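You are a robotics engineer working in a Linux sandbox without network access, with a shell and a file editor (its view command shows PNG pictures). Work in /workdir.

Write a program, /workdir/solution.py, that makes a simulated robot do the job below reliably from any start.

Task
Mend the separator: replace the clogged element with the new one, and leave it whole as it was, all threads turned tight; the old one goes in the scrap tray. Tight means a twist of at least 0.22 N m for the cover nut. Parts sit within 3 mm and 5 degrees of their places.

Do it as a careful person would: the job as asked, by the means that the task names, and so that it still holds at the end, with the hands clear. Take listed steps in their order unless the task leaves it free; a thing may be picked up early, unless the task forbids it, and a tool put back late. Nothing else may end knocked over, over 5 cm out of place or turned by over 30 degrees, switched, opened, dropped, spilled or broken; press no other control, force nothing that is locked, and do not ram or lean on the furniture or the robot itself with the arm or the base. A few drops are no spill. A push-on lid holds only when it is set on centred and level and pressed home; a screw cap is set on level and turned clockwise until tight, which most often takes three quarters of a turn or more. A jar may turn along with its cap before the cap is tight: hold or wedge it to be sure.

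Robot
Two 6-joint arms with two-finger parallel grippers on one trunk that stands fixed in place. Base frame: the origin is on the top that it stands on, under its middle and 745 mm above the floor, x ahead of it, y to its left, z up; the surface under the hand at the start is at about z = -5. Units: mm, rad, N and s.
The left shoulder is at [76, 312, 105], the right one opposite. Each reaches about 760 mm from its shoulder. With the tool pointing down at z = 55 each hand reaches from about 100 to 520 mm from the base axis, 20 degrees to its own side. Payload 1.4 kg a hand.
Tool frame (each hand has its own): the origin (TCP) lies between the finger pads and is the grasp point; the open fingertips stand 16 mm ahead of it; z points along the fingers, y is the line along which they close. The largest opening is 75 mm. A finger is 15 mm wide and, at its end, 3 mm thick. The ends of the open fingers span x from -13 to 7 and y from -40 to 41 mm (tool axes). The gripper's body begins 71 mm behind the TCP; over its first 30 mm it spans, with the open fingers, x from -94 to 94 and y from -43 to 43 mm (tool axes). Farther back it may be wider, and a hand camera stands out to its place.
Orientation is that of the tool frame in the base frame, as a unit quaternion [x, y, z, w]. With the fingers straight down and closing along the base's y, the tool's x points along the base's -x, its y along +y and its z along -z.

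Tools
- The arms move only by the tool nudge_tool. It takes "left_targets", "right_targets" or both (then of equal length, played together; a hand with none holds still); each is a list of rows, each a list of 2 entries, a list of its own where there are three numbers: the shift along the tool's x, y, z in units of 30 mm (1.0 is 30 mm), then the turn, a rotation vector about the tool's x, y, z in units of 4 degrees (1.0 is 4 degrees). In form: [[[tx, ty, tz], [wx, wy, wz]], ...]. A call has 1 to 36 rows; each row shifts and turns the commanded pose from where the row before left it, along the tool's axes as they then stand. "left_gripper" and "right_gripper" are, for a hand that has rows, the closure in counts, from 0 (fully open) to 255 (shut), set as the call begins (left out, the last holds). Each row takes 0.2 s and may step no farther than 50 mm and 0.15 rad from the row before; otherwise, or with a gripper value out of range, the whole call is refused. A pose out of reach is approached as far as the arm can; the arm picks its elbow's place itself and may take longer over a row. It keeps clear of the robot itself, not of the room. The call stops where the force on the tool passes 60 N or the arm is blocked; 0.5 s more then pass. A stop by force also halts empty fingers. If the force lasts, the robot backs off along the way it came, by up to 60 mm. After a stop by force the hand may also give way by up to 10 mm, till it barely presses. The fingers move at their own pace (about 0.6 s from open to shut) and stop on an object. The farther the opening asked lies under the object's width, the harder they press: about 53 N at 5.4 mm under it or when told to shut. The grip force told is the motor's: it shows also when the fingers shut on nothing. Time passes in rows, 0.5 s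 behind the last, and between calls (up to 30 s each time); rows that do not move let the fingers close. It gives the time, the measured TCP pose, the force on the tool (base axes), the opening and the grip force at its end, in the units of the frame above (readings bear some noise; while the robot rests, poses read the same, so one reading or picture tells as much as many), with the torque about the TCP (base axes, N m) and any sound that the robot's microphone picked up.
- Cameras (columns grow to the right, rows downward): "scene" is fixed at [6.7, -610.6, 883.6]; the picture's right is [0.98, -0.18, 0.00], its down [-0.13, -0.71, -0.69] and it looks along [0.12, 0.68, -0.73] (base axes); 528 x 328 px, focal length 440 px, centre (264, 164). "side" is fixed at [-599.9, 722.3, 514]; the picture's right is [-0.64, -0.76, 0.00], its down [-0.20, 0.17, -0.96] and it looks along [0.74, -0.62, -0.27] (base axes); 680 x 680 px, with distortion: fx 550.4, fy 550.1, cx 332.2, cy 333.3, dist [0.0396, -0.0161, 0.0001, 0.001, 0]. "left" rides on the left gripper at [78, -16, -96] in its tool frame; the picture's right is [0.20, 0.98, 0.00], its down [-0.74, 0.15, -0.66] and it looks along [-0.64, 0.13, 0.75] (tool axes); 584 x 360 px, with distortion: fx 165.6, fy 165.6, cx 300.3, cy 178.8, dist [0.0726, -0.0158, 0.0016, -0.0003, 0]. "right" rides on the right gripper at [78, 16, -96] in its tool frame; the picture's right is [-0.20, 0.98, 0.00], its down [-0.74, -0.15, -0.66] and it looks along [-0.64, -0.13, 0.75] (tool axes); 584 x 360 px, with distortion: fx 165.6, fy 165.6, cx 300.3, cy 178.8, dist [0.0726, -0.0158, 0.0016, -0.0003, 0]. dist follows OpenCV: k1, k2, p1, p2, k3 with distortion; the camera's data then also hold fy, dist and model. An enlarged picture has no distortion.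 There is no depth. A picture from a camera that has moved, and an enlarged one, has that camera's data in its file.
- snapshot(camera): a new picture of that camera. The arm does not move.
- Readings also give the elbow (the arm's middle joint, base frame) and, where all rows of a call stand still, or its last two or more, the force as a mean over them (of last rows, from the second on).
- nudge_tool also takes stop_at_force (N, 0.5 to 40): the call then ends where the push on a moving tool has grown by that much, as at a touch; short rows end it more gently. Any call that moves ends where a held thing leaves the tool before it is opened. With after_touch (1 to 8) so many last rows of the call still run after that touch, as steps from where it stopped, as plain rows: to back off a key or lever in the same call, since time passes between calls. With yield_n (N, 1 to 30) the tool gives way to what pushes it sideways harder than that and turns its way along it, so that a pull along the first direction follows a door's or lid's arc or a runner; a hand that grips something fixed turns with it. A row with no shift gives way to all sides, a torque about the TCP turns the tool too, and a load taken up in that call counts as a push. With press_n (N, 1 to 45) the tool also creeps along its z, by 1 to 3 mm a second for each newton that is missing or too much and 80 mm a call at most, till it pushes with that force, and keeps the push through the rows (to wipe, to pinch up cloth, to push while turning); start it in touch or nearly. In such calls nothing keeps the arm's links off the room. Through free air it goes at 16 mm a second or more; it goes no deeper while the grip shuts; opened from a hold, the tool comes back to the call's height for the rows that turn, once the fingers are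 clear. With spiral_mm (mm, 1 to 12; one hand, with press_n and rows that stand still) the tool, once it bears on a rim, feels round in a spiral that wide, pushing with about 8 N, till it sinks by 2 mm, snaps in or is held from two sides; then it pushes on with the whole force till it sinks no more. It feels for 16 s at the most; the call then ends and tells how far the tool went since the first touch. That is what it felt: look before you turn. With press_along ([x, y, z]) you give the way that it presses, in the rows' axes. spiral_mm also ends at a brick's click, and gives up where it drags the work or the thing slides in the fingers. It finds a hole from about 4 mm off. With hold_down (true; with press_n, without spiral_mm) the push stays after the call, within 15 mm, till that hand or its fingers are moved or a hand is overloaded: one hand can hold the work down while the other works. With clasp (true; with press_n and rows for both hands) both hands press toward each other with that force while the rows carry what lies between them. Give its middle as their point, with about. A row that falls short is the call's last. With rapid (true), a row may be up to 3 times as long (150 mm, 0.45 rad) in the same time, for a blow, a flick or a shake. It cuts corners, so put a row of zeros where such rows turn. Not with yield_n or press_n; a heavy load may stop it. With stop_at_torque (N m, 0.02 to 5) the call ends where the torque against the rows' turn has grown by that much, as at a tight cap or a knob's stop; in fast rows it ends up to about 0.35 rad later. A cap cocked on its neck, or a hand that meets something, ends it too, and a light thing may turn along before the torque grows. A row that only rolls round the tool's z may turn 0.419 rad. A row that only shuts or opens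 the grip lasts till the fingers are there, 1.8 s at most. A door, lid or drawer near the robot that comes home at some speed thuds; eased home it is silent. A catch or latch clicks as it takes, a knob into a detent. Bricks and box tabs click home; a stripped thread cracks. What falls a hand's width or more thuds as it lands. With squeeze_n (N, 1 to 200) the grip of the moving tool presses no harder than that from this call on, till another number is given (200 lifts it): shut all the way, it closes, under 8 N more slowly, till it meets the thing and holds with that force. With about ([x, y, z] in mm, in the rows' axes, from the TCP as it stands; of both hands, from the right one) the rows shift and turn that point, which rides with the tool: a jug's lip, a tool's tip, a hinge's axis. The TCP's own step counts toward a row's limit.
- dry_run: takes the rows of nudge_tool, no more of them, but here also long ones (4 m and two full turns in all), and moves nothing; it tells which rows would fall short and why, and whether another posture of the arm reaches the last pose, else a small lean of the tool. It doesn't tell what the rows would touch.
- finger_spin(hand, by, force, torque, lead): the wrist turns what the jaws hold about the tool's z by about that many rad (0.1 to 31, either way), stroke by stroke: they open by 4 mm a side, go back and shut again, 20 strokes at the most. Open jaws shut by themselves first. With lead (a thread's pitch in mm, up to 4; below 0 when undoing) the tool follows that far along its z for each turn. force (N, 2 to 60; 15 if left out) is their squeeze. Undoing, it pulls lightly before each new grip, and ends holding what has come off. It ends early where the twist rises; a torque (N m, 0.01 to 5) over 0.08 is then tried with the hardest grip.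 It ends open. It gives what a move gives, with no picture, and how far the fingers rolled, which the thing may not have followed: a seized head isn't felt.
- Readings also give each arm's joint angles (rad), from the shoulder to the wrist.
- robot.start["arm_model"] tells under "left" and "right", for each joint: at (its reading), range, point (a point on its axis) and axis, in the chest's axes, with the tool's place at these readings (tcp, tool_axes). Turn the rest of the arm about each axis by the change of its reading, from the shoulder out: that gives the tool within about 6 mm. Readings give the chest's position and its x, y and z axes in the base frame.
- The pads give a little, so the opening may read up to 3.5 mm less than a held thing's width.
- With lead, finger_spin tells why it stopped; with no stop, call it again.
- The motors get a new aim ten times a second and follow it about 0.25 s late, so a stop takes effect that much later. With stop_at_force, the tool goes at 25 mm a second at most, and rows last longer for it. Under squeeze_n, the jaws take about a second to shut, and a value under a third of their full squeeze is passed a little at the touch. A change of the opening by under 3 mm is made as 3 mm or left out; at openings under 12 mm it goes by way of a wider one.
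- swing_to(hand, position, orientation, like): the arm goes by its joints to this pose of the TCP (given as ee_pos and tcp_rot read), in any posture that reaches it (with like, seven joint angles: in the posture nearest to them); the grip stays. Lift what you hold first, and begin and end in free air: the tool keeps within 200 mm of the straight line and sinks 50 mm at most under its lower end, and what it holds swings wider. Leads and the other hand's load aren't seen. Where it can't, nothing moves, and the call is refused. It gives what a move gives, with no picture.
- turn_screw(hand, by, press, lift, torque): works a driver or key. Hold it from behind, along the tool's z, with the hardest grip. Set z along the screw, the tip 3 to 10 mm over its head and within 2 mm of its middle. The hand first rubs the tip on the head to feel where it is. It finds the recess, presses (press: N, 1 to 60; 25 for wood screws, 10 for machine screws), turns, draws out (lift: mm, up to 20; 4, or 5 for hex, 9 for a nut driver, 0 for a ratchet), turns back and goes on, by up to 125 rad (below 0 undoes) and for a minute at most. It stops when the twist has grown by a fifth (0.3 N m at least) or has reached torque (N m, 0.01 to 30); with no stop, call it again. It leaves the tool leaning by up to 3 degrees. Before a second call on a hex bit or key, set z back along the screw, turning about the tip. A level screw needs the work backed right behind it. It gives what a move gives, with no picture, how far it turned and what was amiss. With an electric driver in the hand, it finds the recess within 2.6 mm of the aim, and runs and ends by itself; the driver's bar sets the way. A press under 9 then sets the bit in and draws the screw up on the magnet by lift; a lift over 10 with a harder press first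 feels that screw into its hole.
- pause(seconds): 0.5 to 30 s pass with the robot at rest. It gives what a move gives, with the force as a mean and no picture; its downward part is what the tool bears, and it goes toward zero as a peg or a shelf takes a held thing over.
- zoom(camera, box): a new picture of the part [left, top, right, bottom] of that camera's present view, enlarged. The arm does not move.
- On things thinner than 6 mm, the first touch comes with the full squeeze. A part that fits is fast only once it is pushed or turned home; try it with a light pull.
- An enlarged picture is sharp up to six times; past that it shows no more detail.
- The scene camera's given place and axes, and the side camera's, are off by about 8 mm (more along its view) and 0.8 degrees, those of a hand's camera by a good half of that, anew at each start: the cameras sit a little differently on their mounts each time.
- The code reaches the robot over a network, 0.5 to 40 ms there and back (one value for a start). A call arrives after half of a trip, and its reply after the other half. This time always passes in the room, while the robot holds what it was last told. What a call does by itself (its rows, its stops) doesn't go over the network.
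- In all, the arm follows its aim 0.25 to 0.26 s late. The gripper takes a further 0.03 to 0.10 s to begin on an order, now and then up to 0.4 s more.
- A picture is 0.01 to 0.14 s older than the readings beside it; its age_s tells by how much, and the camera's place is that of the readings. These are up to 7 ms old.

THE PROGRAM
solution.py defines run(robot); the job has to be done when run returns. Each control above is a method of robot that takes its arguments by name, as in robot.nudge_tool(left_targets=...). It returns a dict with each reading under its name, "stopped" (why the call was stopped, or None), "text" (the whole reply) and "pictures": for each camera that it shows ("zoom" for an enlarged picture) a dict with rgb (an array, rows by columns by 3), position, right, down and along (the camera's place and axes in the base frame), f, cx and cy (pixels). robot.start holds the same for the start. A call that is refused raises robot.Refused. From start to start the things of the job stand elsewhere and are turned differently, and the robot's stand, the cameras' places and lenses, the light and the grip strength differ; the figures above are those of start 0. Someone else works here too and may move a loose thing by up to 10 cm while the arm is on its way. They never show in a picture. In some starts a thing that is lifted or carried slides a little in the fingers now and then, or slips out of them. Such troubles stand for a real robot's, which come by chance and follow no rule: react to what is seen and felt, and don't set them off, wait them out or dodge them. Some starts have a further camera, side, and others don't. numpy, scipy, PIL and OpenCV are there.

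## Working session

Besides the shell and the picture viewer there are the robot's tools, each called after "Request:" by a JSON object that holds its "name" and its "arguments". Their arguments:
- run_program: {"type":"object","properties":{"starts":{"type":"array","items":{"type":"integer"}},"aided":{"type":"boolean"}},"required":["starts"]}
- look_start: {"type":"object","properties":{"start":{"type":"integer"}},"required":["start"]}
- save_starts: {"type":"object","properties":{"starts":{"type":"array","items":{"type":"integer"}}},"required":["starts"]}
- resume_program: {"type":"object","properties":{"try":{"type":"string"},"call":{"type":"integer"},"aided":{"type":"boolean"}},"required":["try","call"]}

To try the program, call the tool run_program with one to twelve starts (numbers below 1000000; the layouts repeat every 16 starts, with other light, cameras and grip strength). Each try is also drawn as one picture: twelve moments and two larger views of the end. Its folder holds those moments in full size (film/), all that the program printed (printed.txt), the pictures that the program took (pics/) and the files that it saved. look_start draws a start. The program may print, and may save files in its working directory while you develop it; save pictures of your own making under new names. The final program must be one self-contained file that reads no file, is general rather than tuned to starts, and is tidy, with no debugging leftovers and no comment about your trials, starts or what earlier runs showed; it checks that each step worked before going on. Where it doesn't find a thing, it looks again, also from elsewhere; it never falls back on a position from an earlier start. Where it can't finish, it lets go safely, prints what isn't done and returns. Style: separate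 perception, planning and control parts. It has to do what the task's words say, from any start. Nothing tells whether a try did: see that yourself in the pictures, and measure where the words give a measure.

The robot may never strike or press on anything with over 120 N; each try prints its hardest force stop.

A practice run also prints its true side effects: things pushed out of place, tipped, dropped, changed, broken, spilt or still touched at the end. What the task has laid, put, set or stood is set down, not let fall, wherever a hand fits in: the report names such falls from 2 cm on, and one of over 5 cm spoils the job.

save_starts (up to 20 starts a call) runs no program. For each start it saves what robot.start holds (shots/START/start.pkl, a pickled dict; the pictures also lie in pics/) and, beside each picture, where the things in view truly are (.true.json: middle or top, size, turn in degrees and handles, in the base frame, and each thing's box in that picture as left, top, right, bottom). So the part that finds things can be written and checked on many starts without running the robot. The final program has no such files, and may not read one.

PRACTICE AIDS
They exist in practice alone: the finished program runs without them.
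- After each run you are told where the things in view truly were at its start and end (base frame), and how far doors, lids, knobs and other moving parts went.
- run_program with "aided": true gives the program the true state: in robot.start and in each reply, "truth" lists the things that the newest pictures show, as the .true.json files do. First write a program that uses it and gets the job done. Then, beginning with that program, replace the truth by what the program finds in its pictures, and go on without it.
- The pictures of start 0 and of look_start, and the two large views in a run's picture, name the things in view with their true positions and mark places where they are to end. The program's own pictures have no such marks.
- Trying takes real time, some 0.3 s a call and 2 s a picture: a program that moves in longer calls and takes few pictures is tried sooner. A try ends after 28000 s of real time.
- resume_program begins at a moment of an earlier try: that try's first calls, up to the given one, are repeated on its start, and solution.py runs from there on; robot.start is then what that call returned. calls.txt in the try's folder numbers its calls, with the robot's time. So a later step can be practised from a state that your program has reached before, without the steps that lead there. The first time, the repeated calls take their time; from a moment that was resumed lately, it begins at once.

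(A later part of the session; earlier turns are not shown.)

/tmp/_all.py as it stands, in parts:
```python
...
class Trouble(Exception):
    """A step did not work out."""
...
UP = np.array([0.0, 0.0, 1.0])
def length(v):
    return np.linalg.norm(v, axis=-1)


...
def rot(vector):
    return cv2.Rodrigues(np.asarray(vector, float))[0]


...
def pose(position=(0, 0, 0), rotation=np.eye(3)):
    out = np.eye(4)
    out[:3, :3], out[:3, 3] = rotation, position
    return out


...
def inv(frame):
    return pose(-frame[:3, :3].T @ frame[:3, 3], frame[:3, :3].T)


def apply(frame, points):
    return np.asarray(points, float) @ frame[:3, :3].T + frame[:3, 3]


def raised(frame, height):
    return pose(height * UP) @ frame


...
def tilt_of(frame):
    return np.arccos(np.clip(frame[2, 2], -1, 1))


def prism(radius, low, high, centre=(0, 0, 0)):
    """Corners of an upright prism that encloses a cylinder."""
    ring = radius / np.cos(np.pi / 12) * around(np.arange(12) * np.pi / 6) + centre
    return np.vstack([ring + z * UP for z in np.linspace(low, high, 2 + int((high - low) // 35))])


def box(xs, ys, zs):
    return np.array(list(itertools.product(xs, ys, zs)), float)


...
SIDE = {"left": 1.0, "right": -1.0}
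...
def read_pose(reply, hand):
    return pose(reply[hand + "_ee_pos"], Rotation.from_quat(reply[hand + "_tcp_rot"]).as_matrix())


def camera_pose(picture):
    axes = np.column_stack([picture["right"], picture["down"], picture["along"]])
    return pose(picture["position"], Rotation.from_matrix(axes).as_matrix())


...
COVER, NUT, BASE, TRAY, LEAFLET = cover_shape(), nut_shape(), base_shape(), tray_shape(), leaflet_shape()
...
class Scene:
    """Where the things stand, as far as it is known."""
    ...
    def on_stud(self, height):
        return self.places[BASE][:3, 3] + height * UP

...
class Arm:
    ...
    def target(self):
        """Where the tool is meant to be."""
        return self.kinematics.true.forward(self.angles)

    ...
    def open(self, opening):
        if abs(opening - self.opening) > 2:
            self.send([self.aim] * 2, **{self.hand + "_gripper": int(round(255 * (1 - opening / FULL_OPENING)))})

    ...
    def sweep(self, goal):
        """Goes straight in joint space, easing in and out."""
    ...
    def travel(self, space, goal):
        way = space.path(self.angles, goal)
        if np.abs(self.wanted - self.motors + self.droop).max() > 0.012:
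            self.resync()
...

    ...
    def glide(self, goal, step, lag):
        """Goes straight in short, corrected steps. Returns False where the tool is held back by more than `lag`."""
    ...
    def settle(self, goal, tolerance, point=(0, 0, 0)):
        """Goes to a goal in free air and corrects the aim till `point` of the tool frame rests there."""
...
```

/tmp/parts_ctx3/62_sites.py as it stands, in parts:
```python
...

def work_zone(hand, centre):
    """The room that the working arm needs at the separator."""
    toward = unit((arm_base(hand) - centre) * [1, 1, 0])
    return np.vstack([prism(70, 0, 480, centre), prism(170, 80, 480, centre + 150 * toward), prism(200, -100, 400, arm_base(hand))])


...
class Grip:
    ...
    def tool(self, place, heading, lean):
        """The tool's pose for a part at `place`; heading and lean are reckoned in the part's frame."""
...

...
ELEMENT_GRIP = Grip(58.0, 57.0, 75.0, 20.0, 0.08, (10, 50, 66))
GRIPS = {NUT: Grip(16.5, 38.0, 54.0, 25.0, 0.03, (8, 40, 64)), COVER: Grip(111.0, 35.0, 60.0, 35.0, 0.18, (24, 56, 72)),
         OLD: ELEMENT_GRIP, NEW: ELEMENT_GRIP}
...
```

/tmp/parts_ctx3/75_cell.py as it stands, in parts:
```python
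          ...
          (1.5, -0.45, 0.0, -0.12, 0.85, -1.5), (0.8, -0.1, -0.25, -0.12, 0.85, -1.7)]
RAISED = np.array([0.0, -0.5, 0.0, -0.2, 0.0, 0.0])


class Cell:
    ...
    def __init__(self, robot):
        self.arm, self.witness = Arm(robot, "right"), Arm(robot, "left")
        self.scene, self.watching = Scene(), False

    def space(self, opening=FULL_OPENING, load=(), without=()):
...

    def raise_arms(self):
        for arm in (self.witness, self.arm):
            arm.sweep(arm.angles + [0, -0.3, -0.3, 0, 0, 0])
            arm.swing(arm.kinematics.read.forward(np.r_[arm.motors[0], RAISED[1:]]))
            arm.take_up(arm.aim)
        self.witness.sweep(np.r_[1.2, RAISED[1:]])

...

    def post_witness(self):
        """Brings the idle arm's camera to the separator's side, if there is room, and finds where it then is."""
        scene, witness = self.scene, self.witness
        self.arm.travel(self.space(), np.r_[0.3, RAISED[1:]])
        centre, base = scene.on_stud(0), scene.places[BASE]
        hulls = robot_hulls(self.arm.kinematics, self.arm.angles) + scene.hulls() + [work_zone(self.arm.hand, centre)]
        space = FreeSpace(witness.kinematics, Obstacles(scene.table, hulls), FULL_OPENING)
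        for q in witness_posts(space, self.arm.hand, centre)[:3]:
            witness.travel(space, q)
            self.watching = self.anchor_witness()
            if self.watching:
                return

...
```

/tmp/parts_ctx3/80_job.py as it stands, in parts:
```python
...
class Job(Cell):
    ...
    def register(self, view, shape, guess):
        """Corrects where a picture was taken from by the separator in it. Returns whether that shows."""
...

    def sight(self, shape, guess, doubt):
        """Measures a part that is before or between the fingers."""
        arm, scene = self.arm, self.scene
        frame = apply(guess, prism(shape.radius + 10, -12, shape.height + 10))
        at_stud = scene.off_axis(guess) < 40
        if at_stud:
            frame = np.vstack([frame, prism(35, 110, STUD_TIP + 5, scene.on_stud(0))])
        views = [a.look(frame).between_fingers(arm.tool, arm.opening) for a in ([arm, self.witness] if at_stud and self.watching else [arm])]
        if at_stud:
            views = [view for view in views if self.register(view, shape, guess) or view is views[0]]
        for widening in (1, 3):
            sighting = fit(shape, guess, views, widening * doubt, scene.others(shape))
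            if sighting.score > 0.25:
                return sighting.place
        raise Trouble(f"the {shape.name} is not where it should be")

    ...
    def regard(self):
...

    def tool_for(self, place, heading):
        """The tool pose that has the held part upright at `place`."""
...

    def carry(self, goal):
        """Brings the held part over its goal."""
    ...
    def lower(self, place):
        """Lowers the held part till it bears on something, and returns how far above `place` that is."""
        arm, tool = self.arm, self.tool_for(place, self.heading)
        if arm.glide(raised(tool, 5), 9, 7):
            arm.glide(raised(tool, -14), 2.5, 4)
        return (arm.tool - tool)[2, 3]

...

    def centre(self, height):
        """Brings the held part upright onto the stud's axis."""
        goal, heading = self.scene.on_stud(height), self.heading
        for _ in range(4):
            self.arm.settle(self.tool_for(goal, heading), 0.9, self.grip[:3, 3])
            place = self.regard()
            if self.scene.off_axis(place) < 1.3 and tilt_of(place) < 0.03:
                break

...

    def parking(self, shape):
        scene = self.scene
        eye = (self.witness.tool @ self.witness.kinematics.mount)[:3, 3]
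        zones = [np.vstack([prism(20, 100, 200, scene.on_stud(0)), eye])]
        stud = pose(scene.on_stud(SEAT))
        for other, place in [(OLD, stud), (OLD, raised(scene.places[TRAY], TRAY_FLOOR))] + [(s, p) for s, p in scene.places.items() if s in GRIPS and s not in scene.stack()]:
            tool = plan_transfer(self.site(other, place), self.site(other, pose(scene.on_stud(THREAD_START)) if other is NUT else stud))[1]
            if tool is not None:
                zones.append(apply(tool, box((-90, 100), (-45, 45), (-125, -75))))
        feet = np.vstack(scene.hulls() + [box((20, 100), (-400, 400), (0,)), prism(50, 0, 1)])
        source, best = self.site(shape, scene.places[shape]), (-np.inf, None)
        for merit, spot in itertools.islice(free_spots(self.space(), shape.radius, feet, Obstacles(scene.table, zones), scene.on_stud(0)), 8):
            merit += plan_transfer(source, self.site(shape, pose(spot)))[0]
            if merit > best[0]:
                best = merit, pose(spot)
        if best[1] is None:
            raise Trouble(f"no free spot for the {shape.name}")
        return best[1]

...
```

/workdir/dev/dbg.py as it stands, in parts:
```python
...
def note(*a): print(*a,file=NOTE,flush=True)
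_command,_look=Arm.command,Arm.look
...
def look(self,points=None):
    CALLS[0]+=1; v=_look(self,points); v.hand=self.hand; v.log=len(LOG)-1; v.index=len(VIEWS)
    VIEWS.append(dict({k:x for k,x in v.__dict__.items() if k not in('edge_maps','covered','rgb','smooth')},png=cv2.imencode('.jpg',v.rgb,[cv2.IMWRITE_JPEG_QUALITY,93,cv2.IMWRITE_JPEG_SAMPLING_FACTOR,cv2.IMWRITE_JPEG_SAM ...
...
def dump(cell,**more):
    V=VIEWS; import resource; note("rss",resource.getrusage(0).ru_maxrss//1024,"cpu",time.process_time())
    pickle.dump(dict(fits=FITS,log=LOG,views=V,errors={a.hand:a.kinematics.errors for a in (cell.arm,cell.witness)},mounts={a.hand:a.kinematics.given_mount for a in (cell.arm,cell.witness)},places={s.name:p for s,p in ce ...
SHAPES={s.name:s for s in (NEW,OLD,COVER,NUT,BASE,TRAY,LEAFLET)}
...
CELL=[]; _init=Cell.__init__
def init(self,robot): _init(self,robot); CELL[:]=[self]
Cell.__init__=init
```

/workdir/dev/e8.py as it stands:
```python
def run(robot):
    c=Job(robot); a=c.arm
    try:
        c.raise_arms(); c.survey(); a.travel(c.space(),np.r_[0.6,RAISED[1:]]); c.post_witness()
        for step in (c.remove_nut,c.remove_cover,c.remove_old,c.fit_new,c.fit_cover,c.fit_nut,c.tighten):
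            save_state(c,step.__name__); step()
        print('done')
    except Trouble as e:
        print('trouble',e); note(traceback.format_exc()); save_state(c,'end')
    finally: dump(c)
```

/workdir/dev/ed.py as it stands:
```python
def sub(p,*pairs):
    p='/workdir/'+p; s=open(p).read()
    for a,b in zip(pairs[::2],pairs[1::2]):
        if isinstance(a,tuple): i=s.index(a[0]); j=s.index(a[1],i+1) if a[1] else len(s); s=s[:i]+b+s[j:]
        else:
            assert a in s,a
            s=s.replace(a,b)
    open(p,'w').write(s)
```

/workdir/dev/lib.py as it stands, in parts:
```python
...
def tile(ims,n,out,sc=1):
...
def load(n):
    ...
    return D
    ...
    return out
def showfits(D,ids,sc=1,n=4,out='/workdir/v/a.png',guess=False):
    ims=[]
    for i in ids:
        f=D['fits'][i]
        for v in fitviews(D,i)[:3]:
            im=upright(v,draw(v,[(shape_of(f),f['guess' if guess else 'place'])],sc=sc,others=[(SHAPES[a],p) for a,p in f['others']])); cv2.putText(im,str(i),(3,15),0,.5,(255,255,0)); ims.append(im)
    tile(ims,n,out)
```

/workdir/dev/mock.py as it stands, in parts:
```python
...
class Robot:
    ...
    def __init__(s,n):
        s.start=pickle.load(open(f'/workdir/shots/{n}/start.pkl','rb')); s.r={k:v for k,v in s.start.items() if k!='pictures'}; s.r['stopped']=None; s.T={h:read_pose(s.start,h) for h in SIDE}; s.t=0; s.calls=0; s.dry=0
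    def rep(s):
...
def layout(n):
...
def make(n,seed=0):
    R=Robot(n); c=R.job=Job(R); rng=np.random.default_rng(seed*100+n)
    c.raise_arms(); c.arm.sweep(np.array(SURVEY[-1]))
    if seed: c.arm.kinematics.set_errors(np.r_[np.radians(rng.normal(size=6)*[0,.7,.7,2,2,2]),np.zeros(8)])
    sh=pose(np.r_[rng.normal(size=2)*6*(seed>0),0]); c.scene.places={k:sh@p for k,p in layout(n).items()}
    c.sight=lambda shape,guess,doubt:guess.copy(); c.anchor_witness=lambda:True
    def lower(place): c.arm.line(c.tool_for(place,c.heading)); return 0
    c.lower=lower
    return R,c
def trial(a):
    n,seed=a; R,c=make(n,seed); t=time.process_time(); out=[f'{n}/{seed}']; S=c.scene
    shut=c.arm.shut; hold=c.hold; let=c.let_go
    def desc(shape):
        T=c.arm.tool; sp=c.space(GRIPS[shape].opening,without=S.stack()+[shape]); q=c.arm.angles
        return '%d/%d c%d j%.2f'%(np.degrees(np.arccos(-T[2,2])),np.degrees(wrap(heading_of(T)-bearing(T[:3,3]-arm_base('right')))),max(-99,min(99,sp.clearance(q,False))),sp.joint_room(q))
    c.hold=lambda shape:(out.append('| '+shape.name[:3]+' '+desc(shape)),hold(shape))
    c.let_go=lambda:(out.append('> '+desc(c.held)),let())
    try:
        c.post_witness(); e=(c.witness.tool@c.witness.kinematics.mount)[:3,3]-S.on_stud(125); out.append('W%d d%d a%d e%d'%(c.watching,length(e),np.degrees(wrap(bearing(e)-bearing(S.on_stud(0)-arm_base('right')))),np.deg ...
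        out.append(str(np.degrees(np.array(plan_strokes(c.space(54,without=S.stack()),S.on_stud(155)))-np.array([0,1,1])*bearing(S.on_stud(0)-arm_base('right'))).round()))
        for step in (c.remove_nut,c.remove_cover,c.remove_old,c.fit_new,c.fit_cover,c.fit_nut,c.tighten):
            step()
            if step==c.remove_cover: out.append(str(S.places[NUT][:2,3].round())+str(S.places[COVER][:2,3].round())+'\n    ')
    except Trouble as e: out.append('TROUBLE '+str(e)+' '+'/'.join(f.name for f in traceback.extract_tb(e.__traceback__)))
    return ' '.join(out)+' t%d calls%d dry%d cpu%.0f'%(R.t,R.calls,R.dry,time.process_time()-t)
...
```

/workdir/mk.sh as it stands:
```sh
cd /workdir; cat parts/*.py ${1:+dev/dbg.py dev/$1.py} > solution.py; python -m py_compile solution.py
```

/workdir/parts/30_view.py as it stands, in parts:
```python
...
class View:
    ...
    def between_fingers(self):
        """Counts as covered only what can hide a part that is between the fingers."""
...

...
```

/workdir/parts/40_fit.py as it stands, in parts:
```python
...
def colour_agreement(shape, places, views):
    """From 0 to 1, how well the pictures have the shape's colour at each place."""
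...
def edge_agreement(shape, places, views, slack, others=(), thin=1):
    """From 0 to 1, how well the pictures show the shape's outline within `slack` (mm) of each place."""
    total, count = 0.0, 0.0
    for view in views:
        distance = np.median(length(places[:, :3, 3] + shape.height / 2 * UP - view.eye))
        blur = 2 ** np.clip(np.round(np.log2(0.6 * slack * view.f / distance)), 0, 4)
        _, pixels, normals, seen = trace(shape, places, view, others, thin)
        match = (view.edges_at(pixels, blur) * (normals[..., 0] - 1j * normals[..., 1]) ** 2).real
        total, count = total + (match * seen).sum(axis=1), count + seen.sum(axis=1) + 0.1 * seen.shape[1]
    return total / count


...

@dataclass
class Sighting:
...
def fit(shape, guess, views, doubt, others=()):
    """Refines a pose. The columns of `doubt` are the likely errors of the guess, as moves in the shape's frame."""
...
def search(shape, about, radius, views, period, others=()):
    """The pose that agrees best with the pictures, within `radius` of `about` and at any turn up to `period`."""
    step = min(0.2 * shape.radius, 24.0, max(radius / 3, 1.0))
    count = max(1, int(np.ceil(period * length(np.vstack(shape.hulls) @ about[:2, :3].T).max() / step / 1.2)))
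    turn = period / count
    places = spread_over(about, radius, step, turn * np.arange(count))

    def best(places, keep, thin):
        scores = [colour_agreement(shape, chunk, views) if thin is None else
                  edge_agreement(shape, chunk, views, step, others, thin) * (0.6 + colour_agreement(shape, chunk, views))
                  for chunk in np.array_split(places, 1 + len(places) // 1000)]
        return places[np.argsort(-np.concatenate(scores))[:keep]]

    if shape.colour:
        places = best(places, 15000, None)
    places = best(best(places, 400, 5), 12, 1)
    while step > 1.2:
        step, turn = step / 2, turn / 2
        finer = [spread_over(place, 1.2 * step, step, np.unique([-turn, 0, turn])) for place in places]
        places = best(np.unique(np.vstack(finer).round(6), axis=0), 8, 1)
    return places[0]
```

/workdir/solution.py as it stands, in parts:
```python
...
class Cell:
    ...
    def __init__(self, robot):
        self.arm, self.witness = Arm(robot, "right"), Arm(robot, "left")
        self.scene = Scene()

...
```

```bash
cd /workdir/dev && cat > _e.py <<'E'
from ed import sub
sub('parts/40_fit.py',
'''    total, count = 0.0, 0.0
    for view in views:
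        distance''','''    if len(places) > 600:
        return np.concatenate([edge_agreement(shape, half, views, slack, others, thin) for half in np.array_split(places, 2)])
    total, count = 0.0, 0.0
    for view in views:
        distance''',
("    def best(places, keep, thin):","    places = best(best("),'''    def best(places, keep, thin):
        scores = edge_agreement(shape, places, views, step, others, thin) * (0.6 + colour_agreement(shape, places, views))
        return places[np.argsort(-scores)[:keep]]

    if shape.colour:
        places = places[np.sort(np.argsort(-colour_agreement(shape, places, views))[:15000])]
''')
sub('parts/62_sites.py',("def work_zone","@dataclass"),'',"(8, 40, 64)","(8, 40, 40)")
sub('parts/75_cell.py',("    def post_witness",None),'',
"RAISED = np.array([0.0, -0.5, 0.0, -0.2, 0.0, 0.0])","RAISED = np.array([0.0, -0.5, 0.0, -0.2, 0.0, 0.0])\nASIDE = np.array([1.0, -0.15, -0.3, -0.2, 0.0, 0.0])",
"self.witness.sweep(np.r_[1.2, RAISED[1:]])","self.witness.sweep(ASIDE)","self.witness","self.idle",
"        self.scene, self.watching = Scene(), False","        self.scene = Scene()")
sub('parts/80_job.py',("        views = [a.look","        for widening"),'''        view = arm.look(frame).between_fingers()
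        if at_stud:
            self.register(view, shape, guess)
''',"fit(shape, guess, views, widening","fit(shape, guess, [view], widening",
("        eye = (self.witness","        stud = pose"),"        zones = []\n",
("    def centre(","    def parking"),'''    def centre(self, goal):
        """Brings the held part upright to the point `goal`."""
        heading = self.heading
        for _ in range(3):
            self.arm.settle(self.tool_for(goal, heading), 0.9, self.grip[:3, 3])
            place = self.regard()
            if length((place[:3, 3] - goal)[:2]) < 1.3 and tilt_of(place) < 0.03:
                break

    def enter(self, gate, depth):
        """Lowers the held part past a height where it has to enter something, trying farther and nearer if it catches."""
        arm, heading = self.arm, self.heading
        for ahead, aside in ((0, 0), (3, 0), (-3, 0), (6, 0), (-6, 0), (0, 3), (0, -3)):
            place = self.scene.on_stud(gate) + rot(heading * UP) @ [ahead, aside, 0]
            self.centre(place + 7 * UP)
            arm.glide(self.tool_for(place - (depth + 4) * UP, heading), 3, 5)
            if (arm.tool @ self.grip)[2, 3] < place[2] - depth:
                return
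            arm.glide(self.tool_for(place + 7 * UP, heading), 6, 25)
        raise Trouble(f"the {self.held.name} does not go on")

    def mount(self, gates, seat):
        """Puts the held part onto the stud."""
        shape, scene = self.held, self.scene
        self.carry(pose(scene.on_stud(seat)))
        for gate in gates:
            if not self.arm.glide(self.tool_for(scene.on_stud(gate + 7), self.heading), 10, 9):
                raise Trouble(f"the {shape.name} catches on the stud")
            self.enter(gate, min(5, (gate - seat) / 2))
            self.regard()
        if self.lower(scene.on_stud(seat)) > 3:
            raise Trouble(f"the {shape.name} does not go home")

''',
'''        if arm.glide(raised(tool, 5), 9, 7):''','''        if arm.target[2, 3] < tool[2, 3] + 5 or arm.glide(raised(tool, 5), 9, 7):''')
sub('dev/mock.py',"; c.anchor_witness=lambda:True","",("        c.post_witness()","        out.append(str(np.degrees"),"")
sub('dev/dbg.py',"cell.witness","cell.idle",
"CALLS[0]+=1; v=_look(self,points);","CALLS[0]+=1; v=_look(self,points); v.truth=TRUTH[0]; watch();",
"def init(self,robot): _init(self,robot); CELL[:]=[self]",'''TRUTH=[None]; LAST={}
def watch():
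    for t in TRUTH[0] or []:
        p=np.array(t['centre'])
        if t['name'] not in LAST or length(p-LAST[t['name']])>8 and not (CELL[0].held and CELL[0].held.name==t['name']): note('TRUE',t['name'],LAST.get(t['name']),p,CELL[0].arm.reply['clock'])
        LAST[t['name']]=p
def init(self,robot):
    zoom=robot.zoom
    def z(**o):
        r=zoom(**o); T=r.get('truth'); TRUTH[0]=T.get('things') if isinstance(T,dict) else T; return r
    robot.zoom=z; _init(self,robot); CELL[:]=[self]''')
sub('dev/e8.py',"; a.travel(c.space(),np.r_[0.6,RAISED[1:]]); c.post_witness()","")
E
python _e.py; grep -l truth *.py; grep -h truth e*.py | head -3; python mock.py 0
```

```text
_e.py
dbg.py
e2.py
e3.py
t10.py
t13.py
t15.py
t16.py
t8.py
t9.py
    tr={t['name']:t for t in S['truth']}
            log.append(dict(hand=hand,r={k:v for k,v in a.r.items() if k!='truth'},p=p,z=z,cmd=a.cmd))
    pickle.dump(dict(log=log,truth=tr,fixed=fixed,start=S),open('cal.pkl','wb'))
0/0 [ 32. -54.  54.] | cov 32/54 c49 j0.18 > 32/54 c34 j0.80 TROUBLE no free spot for the filter cover trial/remove_cover/parking t150 calls71 dry1 cpu4
1/0 [ 40. -63.  63.] | cov 40/63 c93 j0.20 > 40/-14 c25 j0.86 | fil 56/0 c43 j0.81 > 57/42 c68 j0.80 [187. 244.][281. 209.]
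     | clo 34/0 c47 j0.96 > 33/-30 c30 j0.46 | new 50/-35 c20 j0.31 > 49/0 c46 j0.75 | fil 55/32 c63 j0.92 > 55/0 c62 j0.81 | cov 31/-13 c24 j0.60 > 31/0 c88 j0.58 t511 calls312 dry60 cpu7
2/0 [ 40. -51.  51.] | cov 40/51 c85 j0.16 > 40/-10 c31 j0.39 | fil 48/-23 c36 j0.61 > 50/4 c38 j1.11 [143. -31.][ 514. -189.]
     | clo 34/-23 c31 j0.61 > 34/24 c34 j0.94 | new 26/-50 c35 j0.51 > 26/-21 c37 j0.58 | fil 47/4 c42 j1.19 > 47/-21 c32 j0.62 | cov 31/-9 c34 j0.51 > 31/-3 c45 j0.40 t558 calls348 dry64 cpu9
3/0 [ 40. -60.  60.] | cov 40/60 c49 j0.17 > 39/37 c31 j1.03 | fil 48/4 c70 j1.10 > 49/53 c30 j0.77 [367. -13.][ 51. 132.]
     | clo 42/4 c35 j1.14 > 41/-10 c19 j0.37 | new 42/-37 c26 j0.37 > 41/8 c37 j1.13 | fil 47/35 c29 j0.97 > 47/0 c58 j1.10 | cov 39/47 c33 j0.95 > 39/0 c72 j0.77 t501 calls317 dry61 cpu7
4/0 [ 40. -60.  60.] | cov 40/60 c95 j0.20 > 40/62 c28 j0.79 | fil 56/4 c38 j0.93 > 58/20 c56 j1.14 [306.  48.][329. 180.]
     | clo 34/4 c39 j0.92 > 33/-26 c34 j0.49 | new 34/31 c21 j0.51 > 33/0 c55 j0.92 | fil 55/11 c68 j1.09 > 55/0 c55 j0.93 | cov 39/62 c29 j0.82 > 39/-1 c76 j0.77 t508 calls319 dry54 cpu8
5/0 [ 40. -63.  63.] | cov 40/63 c49 j0.18 > 40/-13 c27 j0.95 | fil 56/4 c45 j0.81 > 57/33 c35 j0.70 [187. 229.][ 360. -124.]
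     | clo 42/4 c47 j0.90 > 42/41 c21 j0.47 | new 34/-46 c20 j0.46 > 33/0 c63 j0.92 | fil 55/41 c33 j0.72 > 55/0 c62 j0.80 | cov 31/-22 c22 j0.67 > 31/0 c95 j0.56 t512 calls316 dry63 cpu7
6/0 [ 40. -39.  66.] | cov 40/66 c57 j0.15 > 39/57 c23 j0.62 | fil 56/-2 c38 j0.73 > 58/1 c42 j0.51 [172. 214.][ 365. -155.]
     | clo 34/-2 c33 j0.94 > 34/48 c21 j0.54 | new 34/-42 c23 j0.45 > 33/-4 c33 j0.94 | fil 39/1 c42 j0.88 > 39/-4 c48 j0.86 | cov 39/57 c24 j0.65 > 39/-4 c68 j0.76 t523 calls334 dry52 cpu7
7/0 [ 40. -60.  60.] | cov 40/60 c58 j0.21 > 39/25 c10 j0.99 | fil 48/-3 c62 j1.08 > 50/-20 c32 j0.74 [ 53. 122.][221. 256.]
     | clo 42/-3 c53 j1.03 > 42/40 c20 j0.47 | new 42/-40 c29 j0.40 > 41/1 c64 j1.03 | fil 47/-19 c30 j0.60 > 47/1 c74 j1.08 | cov 23/35 c20 j0.86 > 23/1 c88 j0.32 t519 calls321 dry60 cpu7
8/0 [ 40. -63.  63.] | cov 40/63 c69 j0.16 > 40/-25 c43 j1.08 | fil 56/0 c38 j0.59 > 58/11 c42 j0.62 [233. 184.][333. -47.]
     | clo 34/0 c35 j0.77 > 34/-33 c32 j0.49 | new 34/-43 c18 j0.44 > 33/-2 c53 j0.77 | fil 55/2 c51 j0.67 > 55/-2 c69 j0.59 | cov 39/-34 c48 j1.02 > 39/-2 c88 j0.68 t521 calls315 dry48 cpu8
9/0 [ 40. -63.  63.] | cov 40/63 c84 j0.20 > 40/-13 c27 j1.05 | fil 56/1 c38 j0.76 > 58/-1 c42 j0.67 [187. 214.][332. -17.]
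     | clo 34/1 c35 j0.94 > 33/-21 c32 j0.49 | new 50/-38 c28 j0.34 > 49/1 c46 j0.69 | fil 55/-1 c43 j0.74 > 55/1 c66 j0.76 | cov 31/-22 c28 j0.79 > 31/1 c91 j0.57 t509 calls315 dry45 cpu7
10/0 [ 40. -57.  57.] | cov 40/57 c46 j0.22 > 39/55 c34 j0.87 | fil 48/10 c50 j1.07 > 49/40 c18 j0.90 [337.  62.][ 20. 119.]
     | clo 42/37 c32 j0.91 > 41/0 c25 j0.41 | new 50/-43 c25 j0.37 > 49/38 c36 j0.90 | fil 47/39 c24 j0.90 > 47/11 c52 j1.07 | cov 39/55 c32 j0.89 > 39/2 c52 j0.75 t496 calls321 dry62 cpu7
11/0 [ 40. -51.  51.] | cov 40/51 c81 j0.15 > 40/-12 c23 j0.50 | fil 56/-30 c37 j0.57 > 57/64 c35 j0.55 [143.   4.][ 63. 117.]
     | clo 42/-30 c34 j0.53 > 43/63 c33 j0.71 | new 26/54 c39 j0.58 > 26/-25 c37 j0.57 | fil 47/63 c38 j0.53 > 47/-25 c33 j0.57 | cov 31/-11 c25 j0.63 > 31/1 c36 j0.39 t563 calls342 dry67 cpu9
12/0 [ 40. -63.  63.] | cov 40/63 c97 j0.17 > 40/25 c10 j0.99 | fil 40/2 c77 j0.88 > 42/-20 c40 j0.44 [ 53. 122.][221. 256.]
     | clo 34/2 c67 j0.93 > 34/-35 c35 j0.48 | new 50/-35 c34 j0.19 > 49/1 c46 j0.82 | fil 55/-10 c48 j0.92 > 55/1 c66 j0.87 | cov 23/35 c20 j0.87 > 23/1 c77 j0.34 t514 calls316 dry62 cpu7
13/0 [ 40. -63.  63.] | cov 40/63 c93 j0.16 > 39/47 c43 j0.94 | fil 56/2 c42 j0.62 > 58/-1 c38 j0.56 [232. 153.][ 395. -187.]
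     | clo 34/2 c40 j0.80 > 34/-42 c32 j0.50 | new 42/-18 c19 j0.36 > 41/3 c56 j0.66 | fil 39/8 c33 j0.95 > 39/3 c70 j0.79 | cov 31/-51 c39 j0.75 > 31/3 c82 j0.53 t522 calls314 dry55 cpu7
14/0 [ 40. -30.  42.] | cov 40/42 c40 j0.34 > 39/24 c35 j1.06 | fil 56/-1 c56 j1.23 > 58/4 c42 j1.19 [412.  77.][330. 150.]
     | clo 42/-1 c41 j1.07 > 41/-8 c25 j0.52 | new 42/34 c19 j0.47 > 41/-3 c41 j1.07 | fil 55/3 c50 j1.24 > 55/-3 c56 j1.22 | cov 39/25 c33 j1.09 > 39/-3 c52 j0.68 t557 calls383 dry38 cpu6
15/0 [ 40. -63.  63.] | cov 40/63 c85 j0.16 > 40/-20 c28 j1.18 | fil 56/1 c38 j0.54 > 58/4 c42 j0.50 [188. 153.][ 349. -124.]
     | clo 34/1 c35 j0.69 > 34/-41 c28 j0.44 | new 34/-34 c22 j0.41 > 33/0 c52 j0.69 | fil 55/-4 c37 j0.56 > 55/0 c46 j0.54 | cov 23/-20 c32 j0.85 > 23/0 c74 j0.38 t532 calls319 dry45 cpu8
```

```bash
cd /workdir/dev && cat > t30.py <<'E'
from mock import *
ims=[]
for n in range(16):
    P=layout(n); S=pickle.load(open(f'/workdir/shots/{n}/start.pkl','rb')); p=S['pictures']['scene']; C=camera_pose(p)
    v,u=np.mgrid[:330,:400]; W=np.dstack([(240-v)*4.,(200-u)*4.,0*u+P[BASE][2,3]]); L=apply(inv(C),W)
    im=cv2.remap(p['rgb'],np.float32(L[...,:2]/L[...,2:]*p['f']+[p['cx'],p['cy']]),None,1); im=np.uint8(255*(im/255)**.7)
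    px=lambda p:np.int32(np.c_[200-np.atleast_2d(p)[:,1]/4,240-np.atleast_2d(p)[:,0]/4])
    feet=np.vstack([apply(p,h) for s,p in P.items() for h in s.hulls]+[box((20, 100), (-400, 400), (0,)), prism(50, 0, 1)])
    cv2.polylines(im,[cv2.convexHull(px(feet))],True,(255,255,0),1)
    for h in SIDE: cv2.circle(im,tuple(px(read_pose(S,h)[:3,3])[0]),4,(0,0,255),2)
    cv2.putText(im,str(n),(5,20),0,.6,(255,255,255)); ims.append(im)
tile(ims,4,'/workdir/v/a.png')
E
python t30.py
```

```text
(no output)
```

View /workdir/v/a.png

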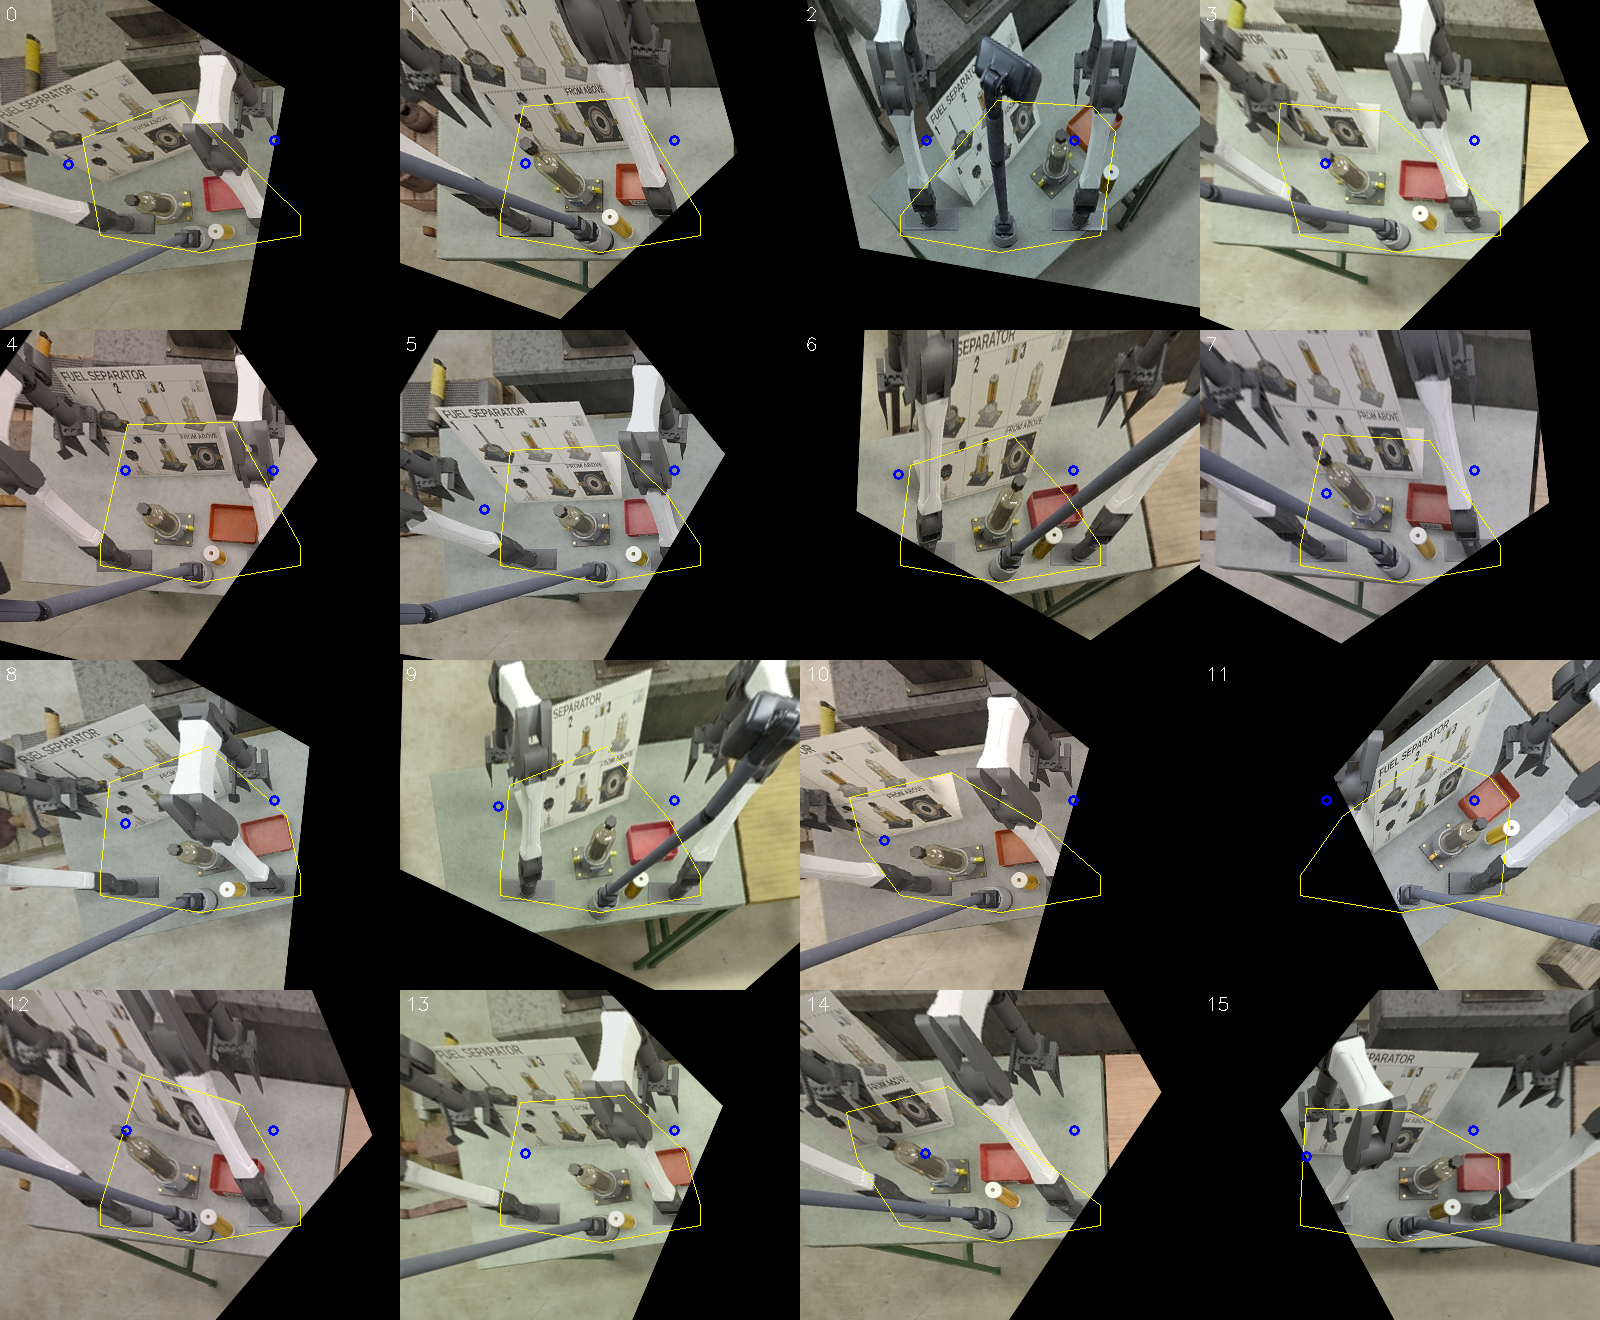

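```bash
cd /workdir/dev && cat > _e.py <<'E'
from ed import sub
sub('parts/75_cell.py',"        self.scene = Scene()","        self.scene, self.under_hand = Scene(), prism(70, 0, 1, self.arm.tool[:3, 3])")
sub('parts/80_job.py',"prism(50, 0, 1)])","self.under_hand])")
E
python _e.py; python mock.py 1 | cut -c1-210
```

```text
0/1 [ 40. -60.  60.] | cov 40/60 c54 j0.22 > 39/39 c38 j0.96 | fil 56/7 c39 j0.96 > 58/2 c42 j0.87 [390. -87.][280.  90.]
     | clo 42/7 c38 j1.09 > 41/-20 c26 j0.40 | new 42/-27 c21 j0.37 > 41/9 c42 j1.09 | fil 55/2 c49 j0.95 > 55/9 c44 j0.96 | cov 39/39 c35 j0.93 > 39/0 c68 j0.79 t511 calls319 dry52 cpu8
1/1 [ 40. -66.  66.] | cov 40/66 c93 j0.17 > 39/36 c45 j0.75 | fil 48/1 c56 j1.01 > 50/-13 c28 j0.83 [ 404. -251.][200. 257.]
     | clo 34/1 c47 j0.98 > 34/-30 c30 j0.49 | new 34/40 c22 j0.50 > 33/1 c62 j0.98 | fil 55/-3 c33 j0.98 > 55/1 c62 j0.84 | cov 39/37 c41 j0.72 > 39/1 c71 j0.81 t512 calls307 dry61 cpu8
2/1 [ 40. -51.  51.] | cov 40/51 c87 j0.14 > 40/-2 c28 j0.41 | fil 56/-25 c35 j0.60 > 58/-3 c42 j0.93 [140. -24.][ 512. -199.]
     | clo 34/-25 c37 j0.62 > 34/23 c34 j0.94 | new 26/-43 c34 j0.49 > 26/-14 c29 j0.57 | fil 55/-3 c50 j1.01 > 55/-23 c31 j0.58 | cov 31/-1 c31 j0.54 > 31/3 c43 j0.37 t561 calls347 dry65 cpu8
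3/1 [ 40. -57.  57.] | cov 40/57 c50 j0.20 > 39/25 c39 j1.03 | fil 56/4 c64 j0.99 > 58/-21 c38 j0.40 [405. -42.][ 298. -326.]
     | clo 34/3 c56 j0.87 > 33/-10 c18 j0.48 | new 34/-39 c23 j0.44 > 33/-1 c55 j0.87 | fil 55/-21 c47 j0.44 > 55/-1 c55 j0.99 | cov 39/26 c37 j1.01 > 39/-1 c72 j0.73 t510 calls318 dry58 cpu8
4/1 [ 40. -60.  60.] | cov 40/60 c94 j0.20 > 39/20 c44 j0.60 | fil 56/-3 c38 j0.93 > 58/4 c42 j0.73 [ 392. -266.][328.  14.]
     | clo 34/-3 c35 j0.92 > 33/-24 c35 j0.48 | new 34/34 c21 j0.52 > 33/0 c46 j0.92 | fil 55/-13 c42 j0.83 > 55/0 c67 j0.93 | cov 39/21 c45 j0.58 > 39/0 c75 j0.76 t516 calls317 dry45 cpu8
5/1 [ 40. -63.  63.] | cov 40/63 c50 j0.17 > 40/64 c35 j0.73 | fil 56/4 c45 j0.84 > 58/-14 c27 j1.11 [ 377. -146.][187. 242.]
     | clo 42/4 c47 j0.94 > 42/39 c21 j0.49 | new 42/-37 c21 j0.41 > 41/0 c52 j0.94 | fil 55/49 c48 j0.53 > 55/0 c61 j0.84 | cov 39/73 c34 j0.53 > 40/0 c78 j0.76 t512 calls316 dry61 cpu8
6/1 [ 32. -60.  60.] | cov 32/60 c53 j0.17 > 32/88 c37 j0.37 | fil 48/-1 c55 j0.89 > 49/48 c37 j0.67 [ 392. -235.][169. 225.]
     | clo 34/-1 c35 j0.93 > 34/40 c23 j0.52 | new 34/-39 c22 j0.44 > 33/-3 c39 j0.93 | fil 55/38 c36 j0.81 > 55/-3 c51 j0.74 | cov 23/52 c30 j0.85 > 23/-3 c73 j0.38 t524 calls321 dry66 cpu8
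7/1 [ 40. -63.  63.] | cov 40/63 c64 j0.20 > 39/27 c44 j0.63 | fil 56/-4 c56 j0.94 > 58/0 c41 j0.47 [ 389. -251.][ 342. -153.]
     | clo 34/-4 c57 j0.98 > 33/-16 c17 j0.47 | new 50/-41 c31 j0.31 > 49/0 c46 j0.89 | fil 55/17 c36 j0.57 > 55/0 c68 j0.93 | cov 39/27 c41 j0.62 > 39/0 c76 j0.82 t511 calls311 dry52 cpu8
8/1 [ 40. -60.  60.] | cov 40/60 c73 j0.16 > 40/-51 c44 j0.90 | fil 56/-1 c38 j0.61 > 58/-4 c42 j0.63 [231. 138.][ 422. -218.]
     | clo 34/-1 c35 j0.77 > 34/-33 c32 j0.49 | new 34/-39 c22 j0.45 > 33/4 c61 j0.78 | fil 55/-21 c49 j0.76 > 55/4 c61 j0.61 | cov 31/-50 c54 j0.76 > 31/4 c84 j0.48 t534 calls323 dry54 cpu8
9/1 [ 40. -63.  63.] | cov 40/63 c84 j0.15 > 40/84 c37 j0.31 | fil 56/1 c38 j0.75 > 58/-4 c28 j1.17 [ 407. -205.][187. 243.]
     | clo 34/1 c35 j0.90 > 33/-21 c31 j0.48 | new 50/-39 c28 j0.34 > 49/1 c46 j0.69 | fil 55/40 c41 j0.77 > 55/1 c65 j0.75 | cov 40/84 c34 j0.31 > 40/1 c75 j0.72 t519 calls315 dry63 cpu9
10/1 [ 40. -57.  57.] | cov 40/57 c51 j0.20 > 39/47 c36 j0.99 | fil 56/1 c36 j1.06 > 58/2 c58 j0.49 [349.  62.][ 377. -264.]
     | clo 42/1 c36 j1.12 > 41/0 c24 j0.44 | new 42/-41 c28 j0.43 > 41/2 c38 j1.12 | fil 55/2 c59 j0.55 > 55/2 c37 j1.06 | cov 39/47 c34 j0.99 > 39/2 c45 j0.74 t507 calls320 dry42 cpu8
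11/1 [ 40. -51.  51.] | cov 40/51 c84 j0.15 > 40/-12 c19 j0.51 | fil 40/-21 c39 j0.52 > 42/-3 c28 j0.53 [140.   8.][202. 262.]
     | clo 50/-31 c38 j0.45 > 51/62 c31 j0.62 | new 34/53 c39 j0.53 > 34/-25 c33 j0.61 | fil 47/-3 c31 j0.70 > 47/-26 c37 j0.57 | cov 31/-12 c21 j0.64 > 31/1 c39 j0.38 t564 calls349 dry63 cpu10
12/1 [ 40. -63.  63.] | cov 40/63 c97 j0.18 > 40/29 c35 j0.60 | fil 48/2 c71 j1.03 > 50/-20 c32 j0.75 [ 381. -265.][222. 256.]
     | clo 34/2 c63 j0.94 > 34/-36 c35 j0.47 | new 50/-37 c34 j0.16 > 49/1 c46 j0.81 | fil 55/43 c47 j0.54 > 55/0 c65 j0.86 | cov 39/29 c35 j0.58 > 39/0 c74 j0.78 t517 calls313 dry60 cpu9
13/1 [ 40. -57.  57.] | cov 40/57 c92 j0.18 > 40/-36 c48 j0.99 | fil 56/-4 c38 j0.63 > 58/-3 c42 j0.63 [220. 183.][ 427. -218.]
     | clo 34/-4 c35 j0.81 > 34/-32 c35 j0.49 | new 42/39 c21 j0.46 > 41/-3 c64 j0.68 | fil 55/-21 c40 j0.76 > 55/-3 c72 j0.63 | cov 39/-35 c49 j1.00 > 39/-3 c91 j0.62 t525 calls324 dry53 cpu8
14/1 [ 40. -30.  42.] | cov 40/42 c37 j0.36 > 39/42 c36 j0.95 | fil 56/-1 c54 j1.23 > 58/2 c82 j0.45 [378.  48.][ 377. -264.]
     | clo 42/-10 c43 j1.08 > 41/-9 c25 j0.51 | new 42/33 c19 j0.46 > 41/-12 c44 j1.07 | fil 55/2 c84 j0.51 > 55/-3 c54 j1.22 | cov 39/51 c35 j0.88 > 39/-3 c50 j0.70 t568 calls381 dry39 cpu8
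15/1 [ 40. -66.  66.] | cov 40/66 c82 j0.14 > 39/55 c34 j0.87 | fil 56/1 c38 j0.53 > 58/-1 c42 j0.51 [ 378. -147.][ 407. -296.]
     | clo 34/1 c35 j0.68 > 34/-41 c28 j0.43 | new 34/-34 c21 j0.40 > 33/0 c51 j0.68 | fil 55/-18 c49 j0.62 > 55/0 c44 j0.53 | cov 23/-16 c39 j0.92 > 23/0 c76 j0.41 t542 calls317 dry54 cpu9
```

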